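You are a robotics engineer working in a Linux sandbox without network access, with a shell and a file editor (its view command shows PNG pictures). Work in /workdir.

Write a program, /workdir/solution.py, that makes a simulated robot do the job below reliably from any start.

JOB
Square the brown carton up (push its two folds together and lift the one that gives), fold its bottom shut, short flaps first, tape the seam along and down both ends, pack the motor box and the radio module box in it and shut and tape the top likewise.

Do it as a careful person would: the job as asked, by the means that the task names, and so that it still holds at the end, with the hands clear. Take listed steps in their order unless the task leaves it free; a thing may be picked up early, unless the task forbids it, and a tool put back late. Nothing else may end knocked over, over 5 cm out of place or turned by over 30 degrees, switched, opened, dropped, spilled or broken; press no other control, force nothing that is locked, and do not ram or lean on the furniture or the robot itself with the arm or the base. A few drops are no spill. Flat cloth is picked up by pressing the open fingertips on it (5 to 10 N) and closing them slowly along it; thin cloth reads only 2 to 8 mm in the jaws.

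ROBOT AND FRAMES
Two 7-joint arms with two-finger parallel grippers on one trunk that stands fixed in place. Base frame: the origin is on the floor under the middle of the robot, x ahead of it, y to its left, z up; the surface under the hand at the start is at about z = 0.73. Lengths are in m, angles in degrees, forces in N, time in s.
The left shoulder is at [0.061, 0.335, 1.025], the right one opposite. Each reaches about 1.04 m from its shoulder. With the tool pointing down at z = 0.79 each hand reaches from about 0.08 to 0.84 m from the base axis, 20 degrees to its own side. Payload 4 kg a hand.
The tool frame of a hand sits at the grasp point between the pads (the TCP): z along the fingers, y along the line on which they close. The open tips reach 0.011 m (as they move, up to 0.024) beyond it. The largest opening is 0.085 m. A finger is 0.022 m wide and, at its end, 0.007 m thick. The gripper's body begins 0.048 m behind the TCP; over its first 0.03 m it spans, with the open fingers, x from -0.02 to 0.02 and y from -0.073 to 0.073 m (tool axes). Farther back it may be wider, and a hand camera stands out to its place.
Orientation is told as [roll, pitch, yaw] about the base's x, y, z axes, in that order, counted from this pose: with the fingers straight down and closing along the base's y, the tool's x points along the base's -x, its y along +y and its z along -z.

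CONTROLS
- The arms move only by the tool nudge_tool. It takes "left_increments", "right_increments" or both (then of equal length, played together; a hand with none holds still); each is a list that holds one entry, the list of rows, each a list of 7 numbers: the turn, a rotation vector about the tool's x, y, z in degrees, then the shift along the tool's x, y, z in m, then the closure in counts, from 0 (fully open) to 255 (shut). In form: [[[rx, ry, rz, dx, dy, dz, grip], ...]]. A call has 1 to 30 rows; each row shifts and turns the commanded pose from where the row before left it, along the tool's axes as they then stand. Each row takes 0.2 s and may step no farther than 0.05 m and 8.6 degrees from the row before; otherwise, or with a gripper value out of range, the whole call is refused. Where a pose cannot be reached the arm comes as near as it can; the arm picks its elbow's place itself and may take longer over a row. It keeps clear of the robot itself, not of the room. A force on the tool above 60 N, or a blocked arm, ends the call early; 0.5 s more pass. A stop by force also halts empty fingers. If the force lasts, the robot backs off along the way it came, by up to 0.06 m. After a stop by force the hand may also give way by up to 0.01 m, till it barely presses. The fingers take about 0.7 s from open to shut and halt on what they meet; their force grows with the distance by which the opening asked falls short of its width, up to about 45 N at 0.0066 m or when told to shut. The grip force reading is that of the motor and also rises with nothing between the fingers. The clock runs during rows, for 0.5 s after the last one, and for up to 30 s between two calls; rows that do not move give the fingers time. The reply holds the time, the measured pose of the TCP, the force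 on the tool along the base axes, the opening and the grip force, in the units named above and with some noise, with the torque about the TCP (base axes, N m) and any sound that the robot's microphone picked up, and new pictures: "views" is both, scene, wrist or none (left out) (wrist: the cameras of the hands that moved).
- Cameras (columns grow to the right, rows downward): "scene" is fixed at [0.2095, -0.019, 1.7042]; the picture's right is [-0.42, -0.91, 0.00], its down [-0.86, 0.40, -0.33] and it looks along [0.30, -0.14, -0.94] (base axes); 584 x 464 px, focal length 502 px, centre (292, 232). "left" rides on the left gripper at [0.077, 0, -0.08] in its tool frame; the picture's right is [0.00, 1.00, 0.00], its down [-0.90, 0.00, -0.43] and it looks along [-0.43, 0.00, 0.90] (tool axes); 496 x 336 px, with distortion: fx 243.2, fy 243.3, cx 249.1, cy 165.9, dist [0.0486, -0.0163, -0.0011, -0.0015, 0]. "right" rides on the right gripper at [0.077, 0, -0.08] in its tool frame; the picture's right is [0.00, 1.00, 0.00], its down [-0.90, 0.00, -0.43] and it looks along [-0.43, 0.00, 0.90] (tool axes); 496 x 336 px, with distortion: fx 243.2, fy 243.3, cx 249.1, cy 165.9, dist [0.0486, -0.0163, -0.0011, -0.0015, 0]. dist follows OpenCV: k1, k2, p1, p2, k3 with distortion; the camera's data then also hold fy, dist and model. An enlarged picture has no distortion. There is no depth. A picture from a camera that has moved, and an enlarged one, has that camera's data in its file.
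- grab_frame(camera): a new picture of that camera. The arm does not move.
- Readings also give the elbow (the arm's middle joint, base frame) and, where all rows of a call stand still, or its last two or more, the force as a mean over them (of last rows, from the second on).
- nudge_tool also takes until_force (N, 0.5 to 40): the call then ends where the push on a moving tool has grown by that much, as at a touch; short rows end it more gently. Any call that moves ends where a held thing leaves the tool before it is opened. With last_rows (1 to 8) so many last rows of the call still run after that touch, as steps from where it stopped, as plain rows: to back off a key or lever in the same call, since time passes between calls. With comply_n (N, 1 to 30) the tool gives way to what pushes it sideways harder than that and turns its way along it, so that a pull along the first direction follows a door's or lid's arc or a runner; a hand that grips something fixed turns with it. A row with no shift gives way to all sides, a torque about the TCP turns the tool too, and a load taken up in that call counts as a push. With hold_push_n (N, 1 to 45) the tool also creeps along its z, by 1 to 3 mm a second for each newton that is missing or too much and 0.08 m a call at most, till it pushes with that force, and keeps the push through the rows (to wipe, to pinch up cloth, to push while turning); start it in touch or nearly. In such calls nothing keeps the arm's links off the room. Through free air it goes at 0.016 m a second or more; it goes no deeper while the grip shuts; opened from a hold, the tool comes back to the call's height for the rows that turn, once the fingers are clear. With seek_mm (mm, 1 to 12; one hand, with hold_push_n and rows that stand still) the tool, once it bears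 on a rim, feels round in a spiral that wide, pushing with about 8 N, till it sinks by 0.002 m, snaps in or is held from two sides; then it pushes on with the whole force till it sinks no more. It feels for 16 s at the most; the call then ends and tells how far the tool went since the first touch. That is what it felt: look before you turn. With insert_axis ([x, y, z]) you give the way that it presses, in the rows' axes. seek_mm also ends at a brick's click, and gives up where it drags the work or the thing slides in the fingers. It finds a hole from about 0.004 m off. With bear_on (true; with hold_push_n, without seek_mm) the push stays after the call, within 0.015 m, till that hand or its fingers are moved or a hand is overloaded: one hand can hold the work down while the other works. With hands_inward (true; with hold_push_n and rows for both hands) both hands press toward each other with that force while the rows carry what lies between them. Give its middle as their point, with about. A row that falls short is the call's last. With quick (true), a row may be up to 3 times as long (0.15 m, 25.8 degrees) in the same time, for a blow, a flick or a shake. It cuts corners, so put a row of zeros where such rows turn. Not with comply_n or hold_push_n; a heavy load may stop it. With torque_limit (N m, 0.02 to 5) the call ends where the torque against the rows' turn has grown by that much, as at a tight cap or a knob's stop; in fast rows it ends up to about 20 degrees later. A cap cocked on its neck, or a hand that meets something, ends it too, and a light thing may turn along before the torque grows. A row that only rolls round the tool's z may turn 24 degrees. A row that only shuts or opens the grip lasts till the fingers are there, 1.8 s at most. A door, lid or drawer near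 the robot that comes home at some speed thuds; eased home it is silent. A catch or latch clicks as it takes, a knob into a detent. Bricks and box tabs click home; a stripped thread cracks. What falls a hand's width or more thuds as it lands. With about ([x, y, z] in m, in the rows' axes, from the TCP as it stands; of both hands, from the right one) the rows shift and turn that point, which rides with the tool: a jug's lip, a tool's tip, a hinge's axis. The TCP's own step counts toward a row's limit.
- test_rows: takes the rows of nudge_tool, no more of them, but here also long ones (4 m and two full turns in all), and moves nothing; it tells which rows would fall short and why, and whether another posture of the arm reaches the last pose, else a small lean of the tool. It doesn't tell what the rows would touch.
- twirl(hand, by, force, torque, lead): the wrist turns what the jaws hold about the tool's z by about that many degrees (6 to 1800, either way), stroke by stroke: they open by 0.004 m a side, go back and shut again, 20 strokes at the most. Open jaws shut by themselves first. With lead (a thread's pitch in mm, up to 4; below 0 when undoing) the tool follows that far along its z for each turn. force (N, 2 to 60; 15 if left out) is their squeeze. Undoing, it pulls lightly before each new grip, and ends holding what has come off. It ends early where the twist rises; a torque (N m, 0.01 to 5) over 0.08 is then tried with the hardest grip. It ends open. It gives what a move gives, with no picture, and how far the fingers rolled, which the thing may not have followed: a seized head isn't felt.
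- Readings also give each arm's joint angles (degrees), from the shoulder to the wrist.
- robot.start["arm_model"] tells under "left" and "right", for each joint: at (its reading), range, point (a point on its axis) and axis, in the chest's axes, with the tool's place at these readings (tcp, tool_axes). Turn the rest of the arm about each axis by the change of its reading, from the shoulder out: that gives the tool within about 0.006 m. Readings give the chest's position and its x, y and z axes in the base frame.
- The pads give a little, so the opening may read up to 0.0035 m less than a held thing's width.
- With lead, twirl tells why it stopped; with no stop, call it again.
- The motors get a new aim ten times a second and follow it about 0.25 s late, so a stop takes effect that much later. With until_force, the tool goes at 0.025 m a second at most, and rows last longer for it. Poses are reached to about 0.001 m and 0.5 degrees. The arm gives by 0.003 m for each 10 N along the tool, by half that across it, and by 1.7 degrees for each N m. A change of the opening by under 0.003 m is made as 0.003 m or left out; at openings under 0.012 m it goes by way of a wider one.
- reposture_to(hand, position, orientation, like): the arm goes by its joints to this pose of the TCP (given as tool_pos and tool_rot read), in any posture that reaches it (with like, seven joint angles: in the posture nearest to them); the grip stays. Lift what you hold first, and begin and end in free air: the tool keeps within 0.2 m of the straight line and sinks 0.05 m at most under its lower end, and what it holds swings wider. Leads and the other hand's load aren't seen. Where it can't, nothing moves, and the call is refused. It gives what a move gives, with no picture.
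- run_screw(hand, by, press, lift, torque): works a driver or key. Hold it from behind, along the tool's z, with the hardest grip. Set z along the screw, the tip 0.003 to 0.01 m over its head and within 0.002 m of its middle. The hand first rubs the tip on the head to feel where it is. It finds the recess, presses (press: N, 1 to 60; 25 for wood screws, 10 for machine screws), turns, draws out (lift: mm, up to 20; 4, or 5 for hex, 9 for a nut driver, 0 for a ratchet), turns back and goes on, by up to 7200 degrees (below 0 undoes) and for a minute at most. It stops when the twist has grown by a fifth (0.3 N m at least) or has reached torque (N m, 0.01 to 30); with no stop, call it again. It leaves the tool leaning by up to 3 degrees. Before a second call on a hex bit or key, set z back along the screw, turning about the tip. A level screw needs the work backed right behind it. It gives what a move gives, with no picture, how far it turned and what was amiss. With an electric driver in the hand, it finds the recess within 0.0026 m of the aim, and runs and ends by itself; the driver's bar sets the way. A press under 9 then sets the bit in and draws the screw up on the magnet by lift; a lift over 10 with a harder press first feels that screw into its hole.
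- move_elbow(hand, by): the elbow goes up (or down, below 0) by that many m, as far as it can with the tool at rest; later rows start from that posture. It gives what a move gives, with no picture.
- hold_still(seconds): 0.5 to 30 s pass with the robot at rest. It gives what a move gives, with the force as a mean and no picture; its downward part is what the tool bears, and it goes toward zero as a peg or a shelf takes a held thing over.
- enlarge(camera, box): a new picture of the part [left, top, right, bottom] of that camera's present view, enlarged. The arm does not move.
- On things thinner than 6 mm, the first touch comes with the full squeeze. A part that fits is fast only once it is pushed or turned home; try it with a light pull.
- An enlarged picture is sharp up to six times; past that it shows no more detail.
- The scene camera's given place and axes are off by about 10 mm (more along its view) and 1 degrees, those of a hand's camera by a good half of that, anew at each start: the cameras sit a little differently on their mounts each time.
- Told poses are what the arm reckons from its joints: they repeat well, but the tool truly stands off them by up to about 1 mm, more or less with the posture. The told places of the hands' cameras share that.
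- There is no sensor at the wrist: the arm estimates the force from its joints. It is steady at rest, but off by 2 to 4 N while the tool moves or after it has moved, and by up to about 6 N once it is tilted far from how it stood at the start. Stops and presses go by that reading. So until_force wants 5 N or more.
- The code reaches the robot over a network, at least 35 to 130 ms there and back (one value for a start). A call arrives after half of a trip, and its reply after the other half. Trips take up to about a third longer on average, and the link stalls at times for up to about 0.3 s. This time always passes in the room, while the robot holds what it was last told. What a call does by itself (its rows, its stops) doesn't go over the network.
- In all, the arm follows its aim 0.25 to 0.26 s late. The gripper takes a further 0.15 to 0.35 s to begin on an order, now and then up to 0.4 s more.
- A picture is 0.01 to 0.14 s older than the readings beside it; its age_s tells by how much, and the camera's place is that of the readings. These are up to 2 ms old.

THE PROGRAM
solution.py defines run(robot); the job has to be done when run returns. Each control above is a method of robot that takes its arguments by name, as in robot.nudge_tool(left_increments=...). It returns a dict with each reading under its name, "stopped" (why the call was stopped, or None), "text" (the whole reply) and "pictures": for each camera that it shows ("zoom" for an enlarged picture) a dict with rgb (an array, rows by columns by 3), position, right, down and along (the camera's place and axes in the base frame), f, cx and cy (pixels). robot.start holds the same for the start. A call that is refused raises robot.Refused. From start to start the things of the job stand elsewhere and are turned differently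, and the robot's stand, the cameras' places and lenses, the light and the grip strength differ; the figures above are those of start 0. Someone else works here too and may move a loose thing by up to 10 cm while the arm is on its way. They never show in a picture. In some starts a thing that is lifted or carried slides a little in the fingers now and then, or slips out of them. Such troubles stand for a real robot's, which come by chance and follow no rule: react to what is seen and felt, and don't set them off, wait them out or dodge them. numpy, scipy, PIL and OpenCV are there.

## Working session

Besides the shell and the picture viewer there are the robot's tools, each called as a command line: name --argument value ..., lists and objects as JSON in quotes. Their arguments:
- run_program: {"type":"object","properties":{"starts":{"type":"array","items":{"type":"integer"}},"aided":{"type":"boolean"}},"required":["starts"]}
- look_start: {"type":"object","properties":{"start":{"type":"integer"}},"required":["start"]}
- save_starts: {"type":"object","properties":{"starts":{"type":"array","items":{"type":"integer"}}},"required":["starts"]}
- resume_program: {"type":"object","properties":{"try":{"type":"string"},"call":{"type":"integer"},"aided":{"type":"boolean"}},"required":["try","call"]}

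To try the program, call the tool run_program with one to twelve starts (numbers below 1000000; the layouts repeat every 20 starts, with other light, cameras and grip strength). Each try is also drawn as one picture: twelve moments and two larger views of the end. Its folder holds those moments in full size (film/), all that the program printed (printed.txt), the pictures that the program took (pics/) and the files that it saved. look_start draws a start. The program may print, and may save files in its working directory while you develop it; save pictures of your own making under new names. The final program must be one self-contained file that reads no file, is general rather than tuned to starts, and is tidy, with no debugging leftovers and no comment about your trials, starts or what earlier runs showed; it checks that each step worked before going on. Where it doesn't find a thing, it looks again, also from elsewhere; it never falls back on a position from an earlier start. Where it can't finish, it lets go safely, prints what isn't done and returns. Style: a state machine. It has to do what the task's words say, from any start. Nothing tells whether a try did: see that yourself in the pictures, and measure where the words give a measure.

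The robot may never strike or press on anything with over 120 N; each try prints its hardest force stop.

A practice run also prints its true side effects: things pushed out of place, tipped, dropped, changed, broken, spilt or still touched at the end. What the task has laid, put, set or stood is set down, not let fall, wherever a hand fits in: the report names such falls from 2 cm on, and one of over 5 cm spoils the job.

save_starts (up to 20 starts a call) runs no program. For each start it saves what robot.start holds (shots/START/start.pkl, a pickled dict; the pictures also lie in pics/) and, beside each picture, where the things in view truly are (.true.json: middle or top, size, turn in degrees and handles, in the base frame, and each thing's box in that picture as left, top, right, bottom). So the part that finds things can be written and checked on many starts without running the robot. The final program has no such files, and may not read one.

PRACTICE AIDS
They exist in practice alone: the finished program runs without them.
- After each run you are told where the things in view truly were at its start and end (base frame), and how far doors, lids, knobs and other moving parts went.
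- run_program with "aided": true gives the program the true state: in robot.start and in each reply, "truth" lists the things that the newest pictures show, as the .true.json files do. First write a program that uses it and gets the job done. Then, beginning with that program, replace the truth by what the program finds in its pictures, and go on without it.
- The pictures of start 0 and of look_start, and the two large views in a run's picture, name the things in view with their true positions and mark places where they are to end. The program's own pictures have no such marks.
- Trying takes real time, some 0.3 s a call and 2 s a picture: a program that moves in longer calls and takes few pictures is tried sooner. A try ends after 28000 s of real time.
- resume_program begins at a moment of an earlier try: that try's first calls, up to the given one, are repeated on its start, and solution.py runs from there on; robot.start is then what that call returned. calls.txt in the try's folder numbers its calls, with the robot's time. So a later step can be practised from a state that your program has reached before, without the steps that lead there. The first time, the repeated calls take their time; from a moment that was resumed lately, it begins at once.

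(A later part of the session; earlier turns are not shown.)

```bash
cd /workdir && cat src/a_head.py src/b_arms.py
```

```text
"""Erect a carton, tape its bottom, pack two boxes in it and tape its top.

The job is a state machine (class Job). Each state looks at what it will handle, acts,
checks the outcome and names the next state. Things are located by fitting simple solids to
their outlines in the pictures of the hand cameras. Lengths are in m, angles in degrees.
"""
import collections
import itertools
import math
import re
from enum import Enum, auto
from typing import Callable, NamedTuple

import cv2
import numpy as np
from scipy.optimize import least_squares
from scipy.spatial.transform import Rotation

X, Y, Z = np.eye(3)
SIDE = {"left": 1, "right": -1}
TABLE = 0.73


class Setback(Exception):
    """A step went wrong in a way that another try may mend."""


# ------------------------------------------------------------------------------- geometry

def vec(*values):
    return np.array(values, float)


def unit(v):
    return v / np.linalg.norm(v)


def sind(angle):
    return np.sin(np.radians(angle))


def cosd(angle):
    return np.cos(np.radians(angle))


def wrap(angle, period=360):
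    return (angle + period / 2) % period - period / 2


def heading(angle):
    return vec(cosd(angle), sind(angle), 0)


def bearing(v):
    return math.degrees(math.atan2(v[1], v[0]))


def at_height(point, z):
    return vec(point[0], point[1], z)


def spin(axis, angle):
    return Rotation.from_rotvec(unit(axis) * angle, degrees=True).as_matrix()


def frame(z, x):
    """Axes with this z, and with their x as near to the given one as can be."""
    z = unit(z)
    x = unit(x - z * (x @ z))
    return np.column_stack([x, np.cross(z, x), z])


def turn_between(start, end):
    """The rotation vector, in the axes of start, that turns them into end."""
    return Rotation.from_matrix(start.T @ end).as_rotvec(degrees=True)


def turned(axes, rotation_vector):
    return axes @ Rotation.from_rotvec(rotation_vector, degrees=True).as_matrix()


def zyz_angles(turn):
    return np.degrees([math.atan2(turn[1, 2], turn[0, 2]), math.acos(np.clip(turn[2, 2], -1, 1)),
                       math.atan2(turn[2, 1], -turn[2, 0])])


class Place(NamedTuple):
    """A point with level axes: e points along the yaw, n to the left of it."""
    centre: np.ndarray
    yaw: float

    @property
    def e(self):
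        return heading(self.yaw)

    @property
    def n(self):
        return heading(self.yaw + 90)

    def at(self, along, across, up=0.0):
        return self.centre + along * self.e + across * self.n + up * Z

    def local(self, points):
        return (points - self.centre) @ spin(Z, self.yaw)

    def level(self, z):
        return Place(at_height(self.centre, z), self.yaw)

    def near(self, other, distance, angle):
        return (np.linalg.norm((self.centre - other.centre)[:2]) < distance
                and abs(wrap(self.yaw - other.yaw)) < angle)


# ----------------------------------------------------------------------------------- arms

OPEN, SHUT = 0.0853, 0.0
UPPER_ARM, FOREARM, HAND = 0.4207, 0.3145, 0.3095
NEAREST_WRIST, FARTHEST_WRIST, LEAST_LEAN = 0.27, 0.715, 12
TOOL_AT_REST = np.diag([-1.0, 1.0, -1.0])
CAMERA_IN_TOOL = vec(0.077, 0, -0.08)
BACK_AND_UP = unit(Z - X)


class Pose(NamedTuple):
    """The grasp point of a hand, the tool's axes and the opening of the jaws."""
    point: np.ndarray
    axes: np.ndarray
    width: float

    @property
    def wrist(self):
        return self.point - HAND * self.axes[:, 2]

    def shifted(self, shift):
        return self._replace(point=self.point + shift)

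    def level(self, z):
        return self._replace(point=at_height(self.point, z))

    def opened(self, width):
        return self._replace(width=width)


def fingertip(width):
    """How far the fingertips reach beyond the grasp point at this opening."""
    return math.sqrt(0.057 ** 2 - (width / 2 - 0.006) ** 2) - 0.0327


def leaning(out, lean=0.0):
    """Fingers down, with the camera on the side out and the wrist leaning that way."""
    return frame(-Z * cosd(lean) - out * sind(lean), out)


def touching(point, normal, axes, width):
    """The pose whose fingertips just touch a surface at this point."""
    stand_off = 0.011 * abs(axes[:, 0] @ normal) + (width / 2 + 0.007) * abs(axes[:, 1] @ normal)
    return Pose(point + stand_off * normal - fingertip(width) * axes[:, 2], axes, width)


def viewing(target, out, slant, distance, squint=12):
    """The pose whose camera sees the target, clear of the fingers, from the side out."""
    axes = leaning(out, slant - squint)
    eye = target + distance * (out * sind(slant) + Z * cosd(slant))
    return Pose(eye - axes @ CAMERA_IN_TOOL, axes, OPEN)


def elbow_for(wrist):
    """The highest place of the elbow for a place of the wrist, both counted from the shoulder."""
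    reach = np.linalg.norm(wrist, axis=-1, keepdims=True)
    line = wrist / reach
    along = np.clip((UPPER_ARM ** 2 - FOREARM ** 2 + reach ** 2) / (2 * reach), 0, UPPER_ARM)
    return along * line + (Z - line[..., 2:] * line) * np.sqrt((UPPER_ARM ** 2 - along ** 2) / (1 - line[..., 2:] ** 2))


def both(poses_of):
    return {hand: poses_of(hand) for hand in SIDE}


class Arms:
    """Turns poses into rows, follows the robot's replies and plans moves through free air."""

    def __init__(self, robot):
        self.robot = robot
        self.reading = robot.start
        self.shoulder = both(lambda hand: vec(*robot.start["chest position"])
                             + robot.start["arm_model"][hand]["point"][1])
        self.aim = both(self.measured)
        self.carrying = {}  # for each hand that holds a thing, the pose in which to put it back
        self.astray = set()  # the hands that a stop may have left with other aims than these
        self.heard = []
        self.evasion = lambda hand, pose: 0.0

    def measured(self, hand):
        turn = Rotation.from_euler("xyz", self.reading[hand + "_tool_rot"], degrees=True)
        return Pose(vec(*self.reading[hand + "_tool_pos"]), turn.as_matrix() @ TOOL_AT_REST,
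                    self.reading[hand + "_grip_width"])

    def force(self, hand):
        return vec(*self.reading[hand + "_ft_force"])

    def lag(self, hand):
        """How far the hand stands off its aim."""
        return self.measured(hand).point - self.aim[hand].point

    def reach(self, hand, pose):
        return np.linalg.norm(pose.wrist - self.shoulder[hand])

    def within_reach(self, hand, pose):
        """The pose, moved until the arm neither stretches nor folds to its end."""
        wrist = pose.wrist - self.shoulder[hand]
        return pose.shifted(unit(wrist) * np.clip(np.linalg.norm(wrist), NEAREST_WRIST, FARTHEST_WRIST) - wrist)

    def at_ease(self, hand, pose, share=1.0):
        """The pose, moved outward until the upper arm does not stand on end, or by a share of that."""
        wrist = pose.wrist - self.shoulder[hand]
        elbow_out, elbow_up = UPPER_ARM * sind(LEAST_LEAN), UPPER_ARM * cosd(LEAST_LEAN)
        least = elbow_out + math.sqrt(max(0, FOREARM ** 2 - (wrist[2] - elbow_up) ** 2))
        outward = at_height(wrist, 0) * max(0, least / np.linalg.norm(wrist[:2]) - 1)
        return self.within_reach(hand, pose.shifted(share * outward))

    def move(self, paths, step=0.04, turn=8.0, rest=0, touch=None):
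        """Take each hand through its poses, in step; tell whether a touch ended the move."""
        rows = self._rows({hand: path if isinstance(path, list) else [path]
                           for hand, path in paths.items()}, step, turn)
        rows += rows[-1:] * rest
        limits = {"until_force": touch} if touch else {}
        for _ in range(len(rows) + 10):
            self._play(rows[:30], limits)
            stop, aims = self.reading["stopped"], dict(self.aim)
            shortfall = re.search(r"short by ([\d.]+) m and ([\d.]+) degrees", self.reading["text"])
            if not stop and not shortfall:
                rows = rows[30:]
                if not rows:
                    return False
                continue
            self._aim_as_measured(*SIDE)
            self.astray = set(SIDE)
            if not stop:
                if float(shortfall[1]) > 0.012 or float(shortfall[2]) > 5:
                    raise Setback("an arm could not follow its path")
                rows = rows[29:] or rows[-1:]
                if len(rows) == 1:
                    return False
            elif "held thing left" in stop:
                if self.carrying.pop(re.search(r"(left|right) hand", stop)[1], None):
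                    raise Setback("a thing slipped out of the fingers")
                rows = rows[int(re.search(r"row (\d+)", stop)[1]) - 1:]
            elif touch:
                return True
            else:
                raise Setback("an arm was stopped: " + stop)
            rows = self._rows(both(lambda hand: [row.get(hand, aims[hand]) for row in rows]),
                              1.01 * step, 1.01 * turn)
        raise Setback("a move was interrupted again and again")

    def sweep(self, paths, step, turn, rest=0):
        """A long move, made in parts between which the elbows are kept up."""
        rows = self._rows(paths, step, turn)
        rows += rows[-1:] * rest
        for part in np.array_split(range(len(rows)), math.ceil(len(rows) / (7 if step > 0.01 else 12))):
            self.move(paths_of([rows[index] for index in part]), 1.01 * step, 1.01 * turn)
            self.raise_elbows(*paths)

    def grip(self, hand, width):
        self.move({hand: self.aim[hand].opened(width)}, rest=3)
        return self.measured(hand).width

    def travel(self, goals):
        """Go to each goal through free air, rolling the tool the way round that the wrist allows."""
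        paths = {}
        for hand, goal in goals.items():
            path = self._way(hand, self.within_reach(hand, goal))
            needed = vec(*(self.evasion(hand, pose) for pose in path))
            ramps = needed - 0.025 * np.abs(np.arange(len(path)) - np.arange(len(path))[:, None])
            paths[hand] = [self.within_reach(hand, pose.shifted(way * BACK_AND_UP))
                           for pose, way in zip(path, ramps.max(axis=1))]
        self.sweep(paths, step=0.048, turn=8.4)
        for hand in self.astray.intersection(paths):
            self.move({hand: paths[hand][-1]}, rest=2)
            self._aim_as_measured(hand)
            self.move({hand: paths[hand][-1]})
            self.astray.discard(hand)

    def raise_elbows(self, *hands):
        """Swing up each elbow that has drifted aside, about the line from its shoulder to its wrist."""
        for hand in hands:
            line = frame(self.aim[hand].wrist - self.shoulder[hand], Z)
            if abs(bearing((vec(*self.reading[hand + "_elbow"]) - self.shoulder[hand]) @ line)) > 15:
                self.reading = self.robot.move_elbow(hand=hand, by=0.3)

    def tangled(self, hand):
        """Whether the arm has wound itself far from the posture that the moves are planned for."""
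        joints = vec(*self.reading[hand + "_joint angles"])
        return joints[1] < -10 or joints[5] < 0 or np.abs(joints[[0, 2]]).max() > 120

    def untangle(self, hand):
        pose = self.aim[hand]
        self.reading = self.robot.reposture_to(
            hand=hand, position=pose.point.tolist(),
            orientation=Rotation.from_matrix(pose.axes @ TOOL_AT_REST).as_euler("xyz", degrees=True).tolist(),
            like=(self.posture(hand, pose) * np.resize([SIDE[hand], 1], 7)).tolist())

    def rise(self, height, hands=SIDE):
        """Lift the hands straight up, where they are lower than this."""
        self.move({hand: self.within_reach(hand, self.aim[hand].level(max(height, self.aim[hand].point[2])))
                   for hand in hands}, step=0.025)

    def _aim_as_measured(self, *hands):
        self.aim = self.aim | {hand: self.measured(hand).opened(self.aim[hand].width) for hand in hands}

    def _rows(self, paths, step, turn):
        rows, last = [], {hand: self.aim[hand] for hand in paths}
        for index in range(max(map(len, paths.values()))):
            goal = {hand: path[min(index, len(path) - 1)] for hand, path in paths.items()}
            shifts = {hand: goal[hand].point - last[hand].point for hand in paths}
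            turns = {hand: turn_between(last[hand].axes, goal[hand].axes) for hand in paths}
            count = math.ceil(max(0.5, *(np.linalg.norm(shifts[hand]) / step for hand in paths),
                                  *(np.linalg.norm(turns[hand]) / turn for hand in paths)))
            for share in np.arange(1, count + 1) / count:
                rows.append({hand: Pose(last[hand].point + share * shifts[hand],
                                        turned(last[hand].axes, share * turns[hand]),
                                        goal[hand].width) for hand in paths})
            last = goal
        return rows

    def _play(self, rows, limits):
        increments, aim = {hand: [] for hand in rows[0]}, dict(self.aim)
        for row in rows:
            for hand, pose in row.items():
                last = aim[hand]
                aim[hand] = pose = pose.opened(last.width) if hand in self.carrying else pose
                increments[hand].append(turn_between(last.axes, pose.axes).tolist()
                                        + ((pose.point - last.point) @ last.axes).tolist()
                                        + [int(np.clip(round(255 * (1 - pose.width / OPEN)), 0, 255))])
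        self.reading = self.robot.nudge_tool(
            **{hand + "_increments": [steps] for hand, steps in increments.items()}, **limits)
        self.aim = aim
        for sounds in re.findall(r"^heard: (.*)", self.reading["text"], re.M):
            self.heard += sounds.split(", ")

    def posture(self, hand, pose):
        """The joint angles for a pose with the elbow up, counted as for the left arm."""
        wrist = self.within_reach(hand, pose).wrist - self.shoulder[hand]
        elbow = elbow_for(wrist)
        upper, fore = frame(elbow, wrist), frame(wrist - elbow, -elbow)
        tool = pose.axes @ np.diag([-1.0, -1.0, 1.0])
        first, last = zyz_angles(upper), zyz_angles(fore.T @ tool)
        return vec(-first[0], first[1], first[2], np.linalg.norm(turn_between(upper, fore)), *last)

    def _way(self, hand, goal, count=24):
        start = self.aim[hand]
        axis = np.cross(start.axes[:, 2], goal.axes[:, 2]) + 1e-9 * X
        swing = math.degrees(math.acos(np.clip(start.axes[:, 2] @ goal.axes[:, 2], -1, 1)))
        roll = turn_between(spin(axis, swing) @ start.axes, goal.axes)[2]

        def poses(total_roll, number):
            return [self.at_ease(hand, Pose(
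                start.point + share * (goal.point - start.point),
                spin(axis, share * swing) @ start.axes @ spin(Z, share * total_roll), goal.width),
                min(1, 5 * share, 5 - 5 * share)) for share in np.linspace(0, 1, number + 1)]

        rolls = np.unwrap([self.posture(hand, pose)[6] for pose in poses(roll, count)], period=360)
        now = SIDE[hand] * self.reading[hand + "_joint angles"][6]
        end = now + wrap(rolls[0] - now) / 2 + rolls[-1] - rolls[0]
        roll -= 360 * round(end / 360)
        distance = np.linalg.norm(goal.point - start.point)
        return poses(roll, math.ceil(max(1, math.hypot(roll, swing) / 7.9, distance / 0.039)))[1:]
```

```bash
cd /workdir && cat src/c_vision.py src/d_models.py
```

```text
# --------------------------------------------------------------------------------- vision

# Ranges of log(red / green) and log(green / blue), with the table taken as white.
COLOURS = {
    "card": ((0.11, 0.33), (0.16, 0.52)),
    "tape": ((0.33, 0.51), (0.40, 0.80)),
    "roll": ((0.30, 0.52), (0.52, 1.20)),
    "orange": ((0.49, 0.80), (0.48, 1.20)),
    "red": ((0.40, 2.00), (-0.15, 0.22)),
    "green": ((-0.80, -0.07), (-0.04, 0.40)),
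    "blue": ((-0.90, -0.04), (-1.20, -0.14)),
}
LABELLED = ("green", "blue")  # labels and glare leave gaps in patches of these colours
# Spread of a camera's error: shift (3), turn (3) and the pixels by which dark things look wider.
CAMERA_SPREAD = vec(0.005, 0.005, 0.006, 0.6, 0.6, 0.6, 0.3)
GOOD_FIT, POOR_FIT = 0.6, 0.3


def contours_of(mask):
    joined = cv2.morphologyEx(mask, cv2.MORPH_CLOSE, np.ones((5, 5)))
    return cv2.findContours(joined, cv2.RETR_EXTERNAL, cv2.CHAIN_APPROX_SIMPLE)[0]


class Camera:
    """What has been learnt about one hand camera: its white and the error of its mount."""

    def __init__(self, picture):
        rgb = cv2.GaussianBlur(picture["rgb"].astype(np.float32), (0, 0), 1.5).reshape(-1, 3) + 4
        grey = np.abs(np.diff(np.log(rgb), axis=1)).max(axis=1) < 0.2
        bright = rgb.sum(axis=1) > np.median(rgb[grey].sum(axis=1))
        self.white = np.median(rgb[grey & bright], axis=0)
        self.error = np.zeros(7)


class View:
    """One picture, free of distortion and colour cast, with the pose it was taken from."""

    def __init__(self, picture, camera):
        self.camera = camera
        self.focal = vec(picture["f"], picture.get("fy", picture["f"]))
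        self.middle = vec(picture["cx"], picture["cy"]) - 0.5
        self.position = vec(*picture["position"])
        self.axes = frame(vec(*picture["along"]), vec(*picture["right"]))
        matrix = np.vstack([np.column_stack([np.diag(self.focal), self.middle]), Z])
        rgb = cv2.undistort(picture["rgb"], matrix, vec(*picture.get("dist", [0] * 5)))
        self.rgb = (rgb.astype(np.float32) + 4) / camera.white
        self.size = vec(*rgb.shape[1::-1])
        smooth = cv2.GaussianBlur(self.rgb, (0, 0), 0.8)
        self.chroma = -np.diff(np.log(smooth), axis=2)
        self.light = smooth.mean(axis=2)
        fingers = (np.abs(self.chroma).max(axis=2) < 0.14) & (self.light < 0.5)
        fingers[:int(0.58 * len(rgb))] = False
        self.hidden = cv2.dilate((fingers | (rgb.max(axis=2) == 0)).astype(np.uint8), np.ones((5, 5)))

    def mask(self, colours):
        found = np.zeros(self.light.shape, bool)
        for colour in colours:
            low, high = np.transpose(COLOURS[colour])
            found |= ((self.chroma > low) & (self.chroma < high)).all(axis=2)
        found = cv2.morphologyEx((found & (self.light > 0.1)).astype(np.uint8), cv2.MORPH_OPEN, np.ones((3, 3)))
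        if colours[0] in LABELLED:
            for contour in contours_of(found):
                cv2.fillConvexPoly(found, cv2.convexHull(contour), 1)
        return found

    def _true(self):
        error = self.camera.error
        return self.position + self.axes @ error[:3], turned(self.axes, error[3:6])

    def project(self, points):
        position, axes = self._true()
        seen = (points - position) @ axes
        return seen[..., :2] / np.maximum(seen[..., 2:], 0.01) * self.focal + self.middle

    def rays(self, pixels):
        position, axes = self._true()
        return position, np.column_stack([(pixels - self.middle) / self.focal, np.ones(len(pixels))]) @ axes.T

    def on_level(self, pixels, z):
        position, rays = self.rays(pixels)
        return position + rays * (z - position[2]) / np.minimum(rays[:, 2:], -0.01)

    def sample(self, image, pixels, outside=0.0):
        """Values of an image at these pixels, which may lie between its own."""
        grid = pixels.reshape(-1, pixels.shape[-2], 2).astype(np.float32)
        values = cv2.remap(image.astype(np.float32), grid, None, cv2.INTER_LINEAR, borderValue=outside)
        return values.reshape(pixels.shape[:-1] + image.shape[2:])

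    def patches(self, colours, z):
        """Middle and area, on the level z, of each patch of these colours, largest first."""
        found = []
        for contour in contours_of(self.mask(colours)):
            rim = self.on_level(contour[:, 0].astype(float), z)[:, :2].astype(np.float32)
            moments = cv2.moments(rim)
            if moments["m00"] > 1e-4 and np.abs(rim).max() < 1.3:
                found.append(Patch(moments["m00"], vec(moments["m10"] / moments["m00"],
                                                       moments["m01"] / moments["m00"], z), rim))
        return sorted(found, key=lambda patch: -patch.area)


class Patch(NamedTuple):
    area: float
    middle: np.ndarray
    rim: np.ndarray


class Outline:
    """Points on the outline of convex solids in one view, each tied to two of their corners."""

    def __init__(self, view, solids, spacing=4.0):
        self.view = view
        cover = np.zeros(view.light.shape, np.uint8)
        ends, shares, normals, first = [], [], [], 0
        for solid in solids:
            pixels = view.project(solid).clip(-3000, 3000)
            hull = cv2.convexHull(pixels.astype(np.float32), returnPoints=False)[:, 0]
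            cv2.fillConvexPoly(cover, np.round(pixels[hull] * 16).astype(np.int32), 1, shift=4)
            for start, end in zip(hull, np.roll(hull, -1)):
                edge = pixels[end] - pixels[start]
                count = round(min(np.linalg.norm(edge), 600) / spacing)
                if count:
                    ends += [(first + start, first + end)] * count
                    shares += list((np.arange(count) + 0.5) / count)
                    normals += [unit(vec(edge[1], -edge[0]))] * count
            first += len(solid)
        self.ends = np.array(ends, int).reshape(-1, 2)
        self.shares, self.normals = np.array(shares)[:, None], np.array(normals).reshape(-1, 2)
        self.pixels = self._project(solids)
        if len(ends):
            beyond = self.pixels[:, None] + self.normals[:, None] * vec(2.5, 4.5)[:, None]
            self._keep((view.sample(cover, beyond) + view.sample(view.hidden, beyond, 1)).max(axis=1) < 0.3)

    def _project(self, solids):
        corners = np.vstack(solids)[self.ends]
        return self.view.project(corners[:, 0] + self.shares * (corners[:, 1] - corners[:, 0]))

    def _keep(self, kept):
        self.ends, self.shares = self.ends[kept], self.shares[kept]
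        self.normals, self.pixels = self.normals[kept], self.pixels[kept]

    def snap(self, mask, reach):
        """Move each point to the nearby rim of the mask; drop those that find none."""
        if not len(self.pixels):
            return
        steps = np.arange(-reach - 3, reach + 3.25, 0.5)
        inside = self.view.sample(mask, self.pixels[:, None] + self.normals[:, None] * steps[:, None])
        windows = np.lib.stride_tricks.sliding_window_view(inside, 13, axis=1)
        fall = windows @ np.sign(np.arange(6, -7, -1)) / 6
        best = np.argmax(fall - 0.15 * np.abs(steps[6:-6]) / reach, axis=1)
        self.pixels = self.pixels + self.normals * steps[6:-6][best, None]
        steps = np.arange(-2.75, 3, 0.5)
        colours = self.view.sample(self.view.rgb, self.pixels[:, None] + self.normals[:, None] * steps[:, None])
        slope = np.einsum("ijk,ik->ij", np.diff(colours, axis=1), colours[:, -1] - colours[:, 0])
        weights = (slope / (slope.max(axis=1, keepdims=True) + 1e-9)).clip(0.5, 1) - 0.499
        self.pixels += self.normals * (weights @ (steps[1:] - 0.25) / weights.sum(axis=1))[:, None]
        self._keep(fall.max(axis=1) > 0.65)

    def misses(self, solids):
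        return np.sum((self._project(solids) - self.pixels) * self.normals, axis=1) + self.view.camera.error[6]


def search(views, colours, shape, centre, yaws, radius):
    """The place on a grid at which the corners of the shape fall best on these colours."""
    corners = np.vstack(shape)
    corners = np.vstack([corners, (corners + np.roll(corners, 1, axis=0)) / 2])
    corners = corners[np.linspace(0, len(corners) - 1, min(len(corners), 90)).astype(int)]
    steps = np.linspace(-radius, radius, 2 * math.ceil(radius / 0.008) + 1)
    centres = centre + np.array([(x, y, 0) for x in steps for y in steps])
    gaps = [cv2.distanceTransform(1 - view.mask(colours), cv2.DIST_L2, 3).clip(0, 15) for view in views]
    gaps = [np.where(view.hidden, np.minimum(gap, 3), gap) for view, gap in zip(views, gaps)]
    costs = np.array([sum(view.sample(gap, view.project(centres[:, None] + corners @ spin(Z, yaw).T), 4)
                          for view, gap in zip(views, gaps)).mean(axis=1) for yaw in yaws])
    turn, index = np.unravel_index(costs.argmin(), costs.shape)
    return Place(centres[index], yaws[turn])


def fit(views, colours, solids_of, guess, spread, calibrate=False):
    """Fit solids_of(values) to the views; give the values and the share of the outline that fits.

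    With calibrate, the errors of the views' cameras are fitted along with the values.
    """
    cameras = list(dict.fromkeys(view.camera for view in views)) if calibrate else []
    masks = [view.mask(colours) for view in views]
    prior = np.concatenate([guess] + [np.zeros(7)] * len(cameras))
    spread = np.concatenate([spread] + [CAMERA_SPREAD] * len(cameras))
    state = (np.concatenate([guess] + [camera.error for camera in cameras]) - prior) / spread

    def solids(state):
        values = prior + state * spread
        for camera, error in zip(cameras, values[len(guess):].reshape(-1, 7)):
            camera.error = error
        return solids_of(values[:len(guess)])

    def misses(state):
        now = solids(state)
        return np.concatenate([outline.misses(now) for outline in outlines])

    def costs(state):
        scaled = misses(state) * 5 / reach
        return np.concatenate([reach / 12 * np.sign(scaled) * np.sqrt(np.log1p(scaled ** 2)), state])

    for reach in (14, 10, 6, 4, 3):
        outlines = [Outline(view, solids(state)) for view in views]
        expected = sum(len(outline.pixels) for outline in outlines)
        for outline, mask in zip(outlines, masks):
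            outline.snap(mask, reach)
        state = least_squares(costs, state, max_nfev=10).x
    good = np.sum(np.abs(misses(state)) < 1.6)
    return (prior + state * spread)[:len(guess)], good / max(expected, 25)


# --------------------------------------------------------------------------------- things

CARD = 0.0035
HALF_LENGTH, HALF_WIDTH, HALF_HEIGHT = 0.1, 0.07, 0.05
FLAP = 0.071
# From the middle of the carton's height to the creases of its long and short flaps.
LONG_CREASE, SHORT_CREASE = 0.0485, 0.0445
# Height of the carton's middle and of its upper end, upright and upside down.
MIDDLE = {True: HALF_HEIGHT, False: LONG_CREASE + FLAP}
TOP = {upright: TABLE + middle + HALF_HEIGHT for upright, middle in MIDDLE.items()}
BOXES = {"radio module box": ("green", (0.095, 0.052, 0.032)),
         "motor box": ("blue", (0.056, 0.056, 0.04))}
# The tape gun's own axes: x along its handle toward the roller, z toward the side that it lies on.
GUN_GRIP_HEIGHT, GUN_HANDLE_WIDTH = 0.029, 0.02
ROLL, ROLL_RADIUS = vec(0.083, -0.028, 0), 0.055
ROLLER, ROLLER_RADIUS = vec(0.1885, 0.0335, 0), 0.012
CORNER_SIGNS = np.array([(x, y, z) for x in (-1, 1) for y in (-1, 1) for z in (-1, 1)])


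class Kind(NamedTuple):
    """A thing in one of its states: its colours, and its solids as they depend on some angles."""
    name: str
    colours: tuple
    shape: Callable
    angles: tuple = ()
    yaws: range = range(-90, 90, 5)


class Sighting(NamedTuple):
    kind: Kind
    place: Place
    angles: np.ndarray
    score: float

    @property
    def solids(self):
        return placed(self.kind.shape(*self.angles), self.place)


def block(middle, *half_edges):
    return middle + CORNER_SIGNS @ np.array(half_edges)


def placed(shape, place):
    axes = spin(Z, place.yaw)
    return [solid @ axes.T + place.centre for solid in shape]


def carton_panels(shear, upper=(0, 0, 0, 0), lower=0):
    """Walls and flaps around the z axis; upper and lower are the angles of the flaps.

    The walls come in the order right, far, left, near. A square carton has a shear of 90.
    """
    length, width = HALF_LENGTH * X, HALF_WIDTH * heading(shear)
    panels = []
    for index, (middle, half) in enumerate(((-width, length), (length, width),
                                            (width, -length), (-length, -width))):
        out = unit(vec(half[1], -half[0], 0))
        middle = middle + CARD / 2 * out
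        crease = SHORT_CREASE if index % 2 else LONG_CREASE
        panels.append(block(middle, half, CARD / 2 * out, crease * Z))
        for up, angle in ((Z, upper[index]), (-Z, lower)):
            flap = FLAP / 2 * (up * cosd(angle) - out * sind(angle))
            panels.append(block(middle + crease * up + flap, half - CARD * unit(half), flap,
                                CARD / 2 * (out * cosd(angle) + up * sind(angle))))
    return panels


def flat_shape():
    """The carton as it comes: x from fold to fold, with the short panel on top at -x."""
    axes = np.column_stack([X, Z, -Y])
    return [panel @ axes.T + (CARD + HALF_WIDTH * sind(2)) * Z for panel in carton_panels(2)]


def tube_shape(shear):
    """The opened carton on a short wall, with x along the tube; at a low shear it leans to +y."""
    axes = np.column_stack([Z, Y, -X]) @ spin(Z, 90 - shear)
    return [panel @ axes.T + (CARD + HALF_LENGTH * sind(shear)) * Z for panel in carton_panels(shear)]


def standing(upright, long_flaps, short_flaps):
    """The carton on its shut bottom or upside down, with each upper flap at any of its angles."""
    def shape(*flaps):
        return [panel + MIDDLE[upright] * Z for panel in carton_panels(90, flaps, 90 * upright)]
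    return [Kind("upright carton" if upright else "upturned carton", ("card", "tape"), shape, flaps)
            for flaps in itertools.product(long_flaps, short_flaps, repeat=2)]


def gun_shape():
    """The red parts of the tape gun: the hub of its roll and its handle."""
    hub = np.array([vec(ROLL[0], -ROLL[1], 0.0535) + 0.037 * heading(angle)
                    for angle in range(0, 360, 15)])
    return [hub, block(vec(-0.0415, 0, 0.028), 0.0635 * X, GUN_HANDLE_WIDTH / 2 * Y, 0.0135 * Z)]


def box_kinds(name):
    """The box on each of its faces, with its longer side along x."""
    colour, (length, width, height) = BOXES[name]
    sizes = dict.fromkeys([(length, width, height), (length, height, width), (width, height, length)])
    return [Kind(name, (colour,), lambda size=size: [block(size[2] / 2 * Z, *np.diag(size) / 2)])
            for size in sizes]


FLAT = Kind("flat carton", ("card",), flat_shape)
TUBE = Kind("opened carton", ("card",), tube_shape, (90,))
GUN = Kind("tape gun", ("red",), gun_shape, yaws=range(-180, 180, 5))


def refine(views, kind, place, calibrate=False):
    """The sighting that fits the views best, starting from this place."""
    def place_of(values):
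        return Place(vec(values[0], values[1], place.centre[2]), values[2])

    values, score = fit(views, kind.colours,
                        lambda values: placed(kind.shape(*values[3:]), place_of(values)),
                        vec(*place.centre[:2], place.yaw, *kind.angles),
                        vec(0.03, 0.03, 10, *[8] * len(kind.angles)), calibrate)
    return Sighting(kind, place_of(values), values[3:], score)


def recognise(views, kinds, place, radius=0.13):
    """The best sighting of any of these kinds, at this place or else within the radius."""
    def best(sightings):
        return max(sightings, key=lambda sighting: sighting.score)

    sighting = best(refine(views, kind, place) for kind in kinds)
    if sighting.score < 0.8:
        sighting = best([sighting] + [refine(views, kind, search(
            views, kind.colours, kind.shape(*kind.angles), place.centre, kind.yaws, radius)) for kind in kinds[:3]])
    return refine(views, FLAT, flat_by_slits(views, sighting.place)) if sighting.kind is FLAT else sighting


def spot(views, kind):
    """Roughly where the views agree on a patch of the thing's colour and size."""
    corners = np.vstack(kind.shape(*kind.angles))
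    area = cv2.contourArea(cv2.convexHull(corners[:, :2].astype(np.float32)))
    patches = [patch for view in views for patch in view.patches(kind.colours, TABLE + corners[:, 2].mean())
               if 0.15 * area < patch.area < 5 * area and patch.middle[0] > 0.18]
    if not patches:
        raise Setback(f"the {kind.name} was not found")
    middles, areas = np.array([patch.middle for patch in patches]), vec(*(patch.area for patch in patches))
    votes = np.minimum(areas, area) * (np.linalg.norm(middles - middles[:, None], axis=2) < 0.7 * area ** 0.5)
    return Place(at_height(np.average(middles, axis=0, weights=votes[votes.sum(axis=1).argmax()]), TABLE), 0)


def flat_by_slits(views, place):
    """Of the two yaws at which a flat carton fits, the one at which its slits look darkest."""
    def brightness(place):
        slits = np.array([[place.at(along, side * across, 0.011) for side in (1, -1)
                           for across in np.linspace(0.06, 0.11, 8)]
                          for along in np.arange(-0.045, -0.015, 0.001)])
        return sum(view.sample(view.light, view.project(slits), 1).mean(axis=1).min() for view in views)
    return min((Place(place.centre, wrap(place.yaw + turn + 90) - 90) for turn in (0, 180)), key=brightness)


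def still_there(views, sighting):
    """Whether the views show the thing's outline where it was sighted."""
    expected = found = 0
    for view in views:
        outline = Outline(view, sighting.solids)
        expected += len(outline.pixels)
        distance = np.linalg.norm(view.position - np.vstack(sighting.solids), axis=1).min()
        outline.snap(view.mask(sighting.kind.colours), round(0.007 * view.focal[0] / max(distance, 0.1)))
        found += len(outline.pixels)
    return (found + 10) / (expected + 10) > 0.65


class Seat(NamedTuple):
    """How the gun sits in the hand: how far it has slid, and by what angle its nose has drooped."""
    slide: np.ndarray
    droop: float

    def moved(self, points):
        return points @ spin(Y, self.droop) + self.slide

    def hand(self, gun):
        """The pose of the hand that holds the gun in this pose."""
        axes = gun.axes @ spin(Y, self.droop)
        return Pose(gun.point - axes @ self.slide, axes, gun.width)

    def near(self, other):
        return np.linalg.norm(self.slide - other.slide) < 0.012 and abs(self.droop - other.droop) < 8


# Pads that lie aslant on the front end of the handle let the roller press hardest.
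GUN_SEAT = Seat(vec(-0.006, 0, 0.001), -12)


def seat_of_gun(view, hand):
    """The gun's seat, if it shows in a view from the camera of the hand that holds it in this pose."""
    shape = [(solid - GUN_GRIP_HEIGHT * Z) * (1, -1, -1) for solid in gun_shape()]

    def solids(values):
        return [hand.point + Seat(values[:3], values[3]).moved(solid) @ hand.axes.T for solid in shape]

    values, score = max((fit([view], GUN.colours, solids, vec(*GUN_SEAT.slide + slide * X, GUN_SEAT.droop + droop),
                             vec(0.006, 0.002, 0.003, 20))
                         for slide in (0, -0.006, 0.006) for droop in range(-8, 40, 4)), key=lambda found: found[1])
    return Seat(values[:3], values[3]) if score > POOR_FIT else None


def contents(views, carton):
    """For each box that the views show in the open carton, its place along it."""
    places = {name: carton.local(patch.middle) for name, (colour, _) in BOXES.items() for view in views
              for patch in view.patches((colour,), TABLE + 0.04)[:1] if patch.area > 0.0008}
    return {name: along for name, (along, across, _) in places.items()
            if abs(along) < HALF_LENGTH and abs(across) < HALF_WIDTH}


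def seam_of(top):
    return np.linspace(top.at(-0.09, 0), top.at(0.09, 0), 19)


def shows_tape(views, points):
    return np.mean([view.sample(view.mask(("tape", "roll", "orange")), view.project(points)) for view in views]) > 0.4


def bare_share(views, points, normal, aside):
    """The share of these points on a face that look no more red than the card aside of them."""
    gains = [np.full(len(points), np.nan)]
    for view in views:
        if unit(view.position - points.mean(axis=0)) @ normal > 0.12:
            pixels = view.project(points + np.outer([-1, -0.25, 0.25, 1], aside)[:, None])
            red = view.sample(view.chroma[..., 0] + np.log(view.light) / 2, pixels)
            gains.append(vec(-0.5, 0.5, 0.5, -0.5) @ np.where(view.sample(view.hidden, pixels, 1) > 0, np.nan, red))
    return np.mean(np.fmax.reduce(gains) < 0.05)
```

```bash
cd /workdir && cat src/e_poses.py src/f_bench.py
```

```text
# ---------------------------------------------------------------------------------- poses

def pressing_poses(flat, height):
    """Closed fingertips on the flat carton, far enough apart to steer it."""
    return both(lambda hand: touching(flat.at(-SIDE[hand] * 0.09, 0, 0.011 + height), Z,
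                                      leaning(heading(SIDE[hand] * 70), 14), SHUT))


def squaring_poses(flat, angle, back=0.0):
    """The right hand bars one fold; the left one straddles the other, raised by this angle."""
    squeeze = np.interp(angle, [0, 1, 2, 4, 6, 8, 10, 20, 30, 50, 70], [2, 14, 22, 27, 27, 18, 14, 8, 5, 3, 2])
    squeeze = squeeze / 1000 - back

    lean, width, wall = 20, 0.04, 2 * HALF_LENGTH
    fold = flat.at(0.03 - wall * cosd(angle) - CARD * sind(angle), 0,
                   CARD + wall * sind(angle) - CARD * cosd(angle) * (angle > 0))
    height = (TABLE + wall * sind(angle) - width * sind(lean)
              + np.interp(angle, [0, 10, 45, 80, 110], [0.0143, 0.0135, 0.005, 0.003, 0.005]))
    under = max(0, fold[2] - height) * min(sind(lean) / cosd(lean), cosd(angle) / sind(max(angle, 1)))
    axes = frame(-Z * cosd(lean) + flat.e * sind(lean), flat.n)
    lifter = (at_height(fold + (under + squeeze) * flat.e, height) - fingertip(width) * axes[:, 2]
              + width / 2 * (flat.e * cosd(lean) + Z * sind(lean)))

    bar_lean, bar_width = np.interp(angle, [40, 85], [0, 24]), 0.0485
    rise = 0.002 + 0.022 * sind(bar_lean)
    along = 0.17 + CARD * angle / 90 - squeeze - (angle > 40) * (rise - CARD) * cosd(angle) / sind(max(angle, 30))
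    bar_axes = leaning(flat.e, bar_lean)
    bar = flat.at(along, 0, rise) + 0.011 * bar_axes[:, 0] - fingertip(bar_width) * bar_axes[:, 2]
    return {"left": Pose(lifter, axes, width), "right": Pose(bar, bar_axes, bar_width)}


def pinching_poses(place, angle, gap):
    """Closed fingertips against both long walls, turned by this angle about the line between them."""
    camera_side = spin(place.n, angle) @ place.e

    def pose(hand):
        out = SIDE[hand] * place.n
        axes = spin(camera_side, SIDE[hand] * 20 * cosd(angle) + place.yaw * sind(angle)) @ frame(-out, camera_side)
        return touching(place.centre + (HALF_WIDTH + CARD + gap) * out, out, axes, SHUT)
    return both(pose)


def on_flap(hinge, out, angle, radius):
    """A point on the outer face of a flap that is folded by this angle, and the normal there."""
    normal = out * cosd(angle) + Z * sind(angle)
    return hinge + radius * (Z * cosd(angle) - out * sind(angle)) + 0.002 * normal, normal


def end_for(top, hand):
    """The way to the hand's end of the carton: the near end for the hand that it stands in front of."""
    return np.sign(0.1 - top.centre[1]) * SIDE[hand] * top.e


def short_flap_pose(top, hand, angle):
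    out = end_for(top, hand)
    axes = spin(end_for(top, "right"), np.interp(angle, [0, 70, 130], [22, 8, 4])) @ leaning(out, 6)
    radius = np.interp(angle, [60, 125], [0.05, 0.045])
    return touching(*on_flap(top.at(0, 0, -0.0055) + 0.102 * out, out, angle, radius), axes, SHUT)


def long_flap_pose(top, hand, angle):
    """The fingertips press on the flap's edge while its crease is stiff, so that the carton does not slide."""
    out = SIDE[hand] * top.n
    point, normal = on_flap(top.at(0, SIDE[hand] * 0.072, -0.0015), out, angle,
                            np.interp(angle, [25, 50, 80], [FLAP - 0.004, 0.048, 0.042]))
    overlap = np.interp(angle, [0, 25, 45], [0.011, 0.0065, 0])
    return touching(point - overlap * normal, normal, leaning(out, 30), OPEN)


def keeping_pose(top, height):
    """One finger on each short flap."""
    return touching(top.at(0, 0.03, height), Z, leaning(top.n), OPEN)


def straddling_pose(top, height):
    """One finger on each long flap, at the near end of the seam."""
    return touching(top.at(-0.075, 0, height), Z, frame(-Z * cosd(10) + top.e * sind(10), top.e), 0.06)


def steadying_pose(top, height, across=0.053):
    """Both fingers on the left long flap, clear of the tape."""
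    return touching(top.at(0.02, across, height), Z, leaning(top.n, 30), OPEN)


def gun_axes(yaw, slope, roll):
    """The gun's axes: at a roll of 0 it lies on its side, at 90 its roller is level."""
    return spin(Z, yaw) @ spin(Y, slope) @ spin(X, roll + 180)


def resting_pose(nose, slope, roll):
    """The gun with the lower end of its roller resting on the table at this place."""
    axes = gun_axes(nose.yaw, slope, roll)
    rim = ROLLER_RADIUS * np.linalg.norm(axes[:2, 2]) + 0.003 * (slope > 0)
    return Pose(nose.at(0, 0, rim) - axes @ (ROLLER + GUN_GRIP_HEIGHT * Z), axes, SHUT)


def gun_pose(top, along, up, slope, across=0.0):
    """The gun's roller at this point, with its handle rising toward the robot by the slope."""
    axes = gun_axes(top.yaw, slope, 90)
    return Pose(top.at(along, across, up) - axes @ ROLLER, axes, SHUT)


def rolling_pose(top, along, up, facing, slope, force):
    """The aim that presses the roller on a point of the carton with this force, as the arm gives."""
    normal = top.e * cosd(facing) + Z * sind(facing)
    pose = gun_pose(top, along, up, slope).shifted(ROLLER_RADIUS * normal)
    swing = np.cross(top.n, pose.axes @ ROLLER)
    return pose.shifted(-force * (vec(0.0011, 0.0011, 0.0005) * normal + 0.05 * (swing @ normal) * swing))


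def paths_of(poses):
    """From a list of poses for both hands to a list for each hand."""
    return {hand: [entry[hand] for entry in poses] for hand in poses[0]}


# ---------------------------------------------------------------------------------- bench

LEAFLET_HALF_WIDTH, LEAFLET_HEIGHT, LEAFLET_LEAN = 0.21, 0.265, 30
CLOTH_HEIGHT = 0.045
SHOULDER_RADIUS = 0.068
# The ys and yaws at which the gun can pass to the right of its arm's shoulder, and to the left.
SITES = ((np.arange(-0.2, 0.07, 0.01), range(5, 27, 3)), (np.arange(0.16, 0.21, 0.01), (-2, 1, 4)))
END_WALL = HALF_LENGTH + 0.004
TAPE_LEG = 0.045
FAR_SLOPE, NEAR_SLOPE = 80, 5
BESIDE, PASSING_HEIGHT = -0.125, 0.85  # where the roller passes the carton: across it, and up
# Balls (x, y, z, radius) that cover a hand and the gun in it, in the tool's axes.
HAND_BALLS = np.array([(0, 0, 0, 0.03), (0, 0.05, -0.06, 0.025), (0, -0.05, -0.06, 0.025),
                       (0.077, 0, -0.08, 0.03), (0, 0, -0.09, 0.046), (0, 0, -0.13, 0.046), (0, 0, -HAND, 0.048)])
GUN_BALLS = np.array([(*GUN_SEAT.moved(ROLL), ROLL_RADIUS + 0.005), (*GUN_SEAT.moved(ROLLER), 0.03)])


def balls_of(pose, balls=HAND_BALLS):
    return np.column_stack([pose.point + balls[:, :3] @ pose.axes.T, balls[:, 3]])


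def landmarks(views):
    """Points in space that show in two of the views."""
    sift, points = cv2.SIFT_create(contrastThreshold=0.02), [np.zeros((0, 3))]
    marks = [sift.detectAndCompute((160 * view.light).clip(0, 255).astype(np.uint8), 1 - view.hidden)
             for view in views]
    for first, second in itertools.combinations(range(len(views)), 2):
        if min(len(marks[first][0]), len(marks[second][0])) < 10:
            continue
        matches = [best for best, other in cv2.BFMatcher().knnMatch(marks[first][1], marks[second][1], k=2)
                   if best.distance < 0.75 * other.distance]
        if len(matches) < 4:
            continue
        eye, rays = views[first].rays(np.array([marks[first][0][m.queryIdx].pt for m in matches]))
        other_eye, others = views[second].rays(np.array([marks[second][0][m.trainIdx].pt for m in matches]))
        normals = np.cross(rays, others)
        parallax = np.linalg.norm(normals, axis=1) + 1e-9
        depth = np.sum(np.cross(other_eye - eye, others) * normals, axis=1) / parallax ** 2
        meeting = (np.abs(normals @ (other_eye - eye)) < 0.004 * parallax) & (parallax > 0.2) & (depth > 0.1)
        points.append((eye + rays * depth[:, None])[meeting])
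    return np.vstack(points)


class Bench:
    """What stands in the way on the table, and the places that this leaves for the work."""

    def __init__(self, views, shoulders, carton, gun):
        self.shoulders = shoulders
        self.right_end = gun.centre[1] - 0.14
        self.edge = self._find_edge(views)
        self.leaflet, self.leaflet_half_width = self._find_leaflet(views)
        self.cloth = self._find_cloth(views, carton)
        self.flat_place = self._plan_flat_place()
        self._wrists, self._tools, self._balls = self._work_envelope()
        self.site = max((Place(vec(x, y, TABLE), yaw) for x in np.arange(0.36, 0.55, 0.01)
                         for ys, yaws in SITES for y in ys for yaw in yaws),
                        key=lambda site: min(self.margin(site), 0.029) - 0.0002 * abs(site.yaw - 14)
                        - 0.01 * np.linalg.norm(site.centre - self.flat_place.centre))

    @staticmethod
    def _find_edge(views):
        """The x at which the views most often turn bright: the table's front edge."""
        xs = np.arange(0.12, 0.42, 0.004)
        grid = np.array([[[(x + y * sind(skew), y, TABLE) for x in xs] for y in np.arange(-0.45, 0.45, 0.02)]
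                         for skew in range(-2, 3)])
        votes = 0
        for view in views:
            pixels = view.project(grid)
            bare = view.sample(view.hidden | view.mask(("card",)), pixels, 1) == 0
            light = np.where(bare, view.sample(view.light, pixels), np.nan)
            votes += np.sum(light[..., 3:] > np.maximum(1.08 * light[..., :-3], 0.7), axis=1)
        return xs[votes.max(axis=0).argmax()] + 0.006

    @staticmethod
    def _find_cloth(views, carton):
        """The least and the greatest x and y of the clothes that lie to the left of the carton."""
        rims = [patch.rim for view in views for patch in view.patches(("orange",), TABLE + 0.03)
                if patch.area > 0.006 and patch.middle[1] > carton.centre[1] + 0.2]
        return np.percentile(np.vstack(rims), [2, 98], axis=0) if rims else None

    @staticmethod
    def _find_leaflet(views):
        """The middle of the foot of the leaflet that leans back behind the work, and its half width."""
        points = landmarks(views)
        height = points[:, 2] - TABLE
        feet = (points - np.outer(height, X * sind(LEAFLET_LEAN) / cosd(LEAFLET_LEAN) + Z))[
            (height > 0.03) & (height < LEAFLET_HEIGHT) & (points[:, 0] > 0.45)]

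        def on_line(place):
            return np.abs(place.local(feet)[:, 0]) < 0.01

        line = max((Place(vec(x, 0, TABLE), yaw) for x in np.arange(0.45, 0.95, 0.005)
                    for yaw in range(-20, 21, 2)), key=lambda place: on_line(place).sum())
        along, across, _ = line.local(feet[on_line(line)]).T
        if len(across) < 40:
            raise Setback("the leaflet was not found")
        right, left = np.percentile(across, [1, 99])
        unseen = max(0, 2 * LEAFLET_HALF_WIDTH - 0.03 - (left - right))
        return Place(line.at(np.median(along), (left + right) / 2), line.yaw), LEAFLET_HALF_WIDTH + unseen / 2

    def clearance(self, balls):
        """The least distance of these balls from the leaflet and the cloth."""
        along, across, up = self.leaflet.local(balls[:, :3]).T
        distance = np.max([up * sind(LEAFLET_LEAN) - along * cosd(LEAFLET_LEAN), up - LEAFLET_HEIGHT,
                           np.abs(across) - self.leaflet_half_width], axis=0)
        if self.cloth is not None:
            beside = np.maximum(self.cloth[0] - balls[:, :2], balls[:, :2] - self.cloth[1]).max(axis=1)
            distance = np.minimum(distance, np.maximum(beside, up - CLOTH_HEIGHT))
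        return np.min(distance - balls[:, 3])

    def evasion(self, pose, with_gun):
        """How far a hand in this pose has to give way, back and up, to pass clear of things."""
        balls = balls_of(pose, np.vstack([HAND_BALLS, GUN_BALLS]) if with_gun else HAND_BALLS)
        return next(way for way in np.arange(0, 1, 0.005)
                    if self.clearance(balls + way * np.append(BACK_AND_UP, 0)) > 0.015)

    def drawn_back(self, place, points, gap):
        """The place, moved toward the robot until these points of it clear what stands behind."""
        for _ in range(40):
            balls = np.column_stack([placed([points], place)[0], np.zeros(len(points))])
            if self.clearance(balls) > gap:
                break
            place = place._replace(centre=place.centre - 0.005 * X)
        return place

    def gun_way(self, gun, carton):
        """The gun's poses from where it lies to where it is held on edge beside the carton.

        It is too heavy at the nose to be held out flat, so it is rolled on edge before that leaves the table.
        """
        outline = vec((0, 0, 0.02), (-0.04, 0.08, 0.02))
        start = Place(gun.at(ROLLER[0], -ROLLER[1]), gun.yaw)

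        def beside(roll):
            return self.drawn_back(Place(carton.at(0.02, -0.095 - 0.117 * cosd(roll)), carton.yaw), outline, 0.03)

        end = beside(0)
        slide = [self.drawn_back(Place(start.centre + share * (end.centre - start.centre),
                                       start.yaw + share * wrap(end.yaw - start.yaw)), outline, 0.03)
                 for share in np.linspace(0, 1, 12)]
        return ([resting_pose(start, slope, 0) for slope in (0, 2)] + [resting_pose(nose, 6, 0) for nose in slide]
                + [resting_pose(beside(roll), 6 + roll / 4, roll) for roll in range(5, 80, 5)]
                + [gun_pose(carton, 0.02, 0.04, 35, BESIDE)])

    def _plan_flat_place(self):
        y = 0.1 if self.cloth is None else min(0.1, self.cloth[0, 1] - 0.26)
        rim = np.array([(along, 0.12, 0) for along in np.linspace(-0.17, 0.17, 9)])
        return self.drawn_back(Place(vec(max(0.46, self.edge + 0.15), y, TABLE), -90), rim, 0.025)

    def _work_envelope(self):
        """Wrists and balls of the poses that limit where the standing carton can be worked on."""
        pinch = paths_of([pinching_poses(Place(0.82 * Z, 0), 0, 0.03), pinching_poses(Place(0.885 * Z, 0), 90, 0.03)])
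        gun = [GUN_SEAT.hand(gun_pose(Place(height * Z, 0), *station)) for height in TOP.values() for station in (
            (0.125, PASSING_HEIGHT - height, FAR_SLOPE, BESIDE), (0.125, -TAPE_LEG, FAR_SLOPE), (0.04, 0.012, FAR_SLOPE), (-0.1, 0.012, 25),
            (-0.125, 0, NEAR_SLOPE), (-0.125, -TAPE_LEG, NEAR_SLOPE))]
        poses = {"left": pinch["left"][:1], "right": pinch["right"] + gun}
        corners = np.column_stack([block(TABLE * Z, END_WALL * X, HALF_WIDTH * Y, 0 * Z), np.full(8, 0.01)])
        balls = [balls_of(pose) for pose in pinch["left"] + poses["right"]] + [balls_of(pose, GUN_BALLS) for pose in gun]
        tools = np.array([pose.axes[:, 2] * (pose.point[1] > BESIDE / 2) for pose in poses["right"]])
        return both(lambda hand: np.array([pose.wrist for pose in poses[hand]])), tools, np.vstack(balls + [corners])

    def margin(self, site):
        """By how much the work on a carton at this place stays within reach and clear of things."""
        ground = site.level(0)
        wrists = both(lambda hand: placed([self._wrists[hand]], ground)[0] - self.shoulders[hand])
        reach = np.linalg.norm(np.vstack(list(wrists.values())), axis=1)
        elbows = elbow_for(wrists["right"])
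        rightmost = self.shoulders["right"][1] + np.minimum(wrists["right"], elbows)[:, 1].min()
        bend = np.sum((wrists["right"] - elbows) / FOREARM * (self._tools @ spin(Z, site.yaw).T), axis=1).min()
        balls = np.column_stack([placed([self._balls[:, :3]], ground)[0], self._balls[:, 3]])
        near_corner = min(site.at(-END_WALL, side * HALF_WIDTH)[0] for side in (1, -1))
        self.parts = (reach.min() - 0.245, 0.728 - reach.max(), self.clearance(balls),
                   near_corner - self.edge + 0.005, rightmost - 0.05 - self.right_end, 0.2 * (bend - cosd(120)),
                   np.min(np.linalg.norm((balls[:, :3] - self.shoulders["right"])[:, :2], axis=1) - balls[:, 3]) - SHOULDER_RADIUS)
        return min(self.parts)

    def parking_spot(self, taken):
        """A free place for a box, to the left of the work and near the left shoulder."""
        def free(point):
            return (self.clearance(np.array([(*point, 0.07)])) > 0
                    and all(np.linalg.norm((point - other)[:2]) > 0.115 for other in taken))
        spots = [vec(x, y, TABLE) for x in np.arange(max(0.38, self.edge + 0.1), 0.8, 0.01)
                 for y in self.flat_place.centre[1] + np.arange(0.3, 0.6, 0.01)]
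        return Place(min(filter(free, spots), key=lambda point: np.linalg.norm(point - self.shoulders["left"])), 0)
```

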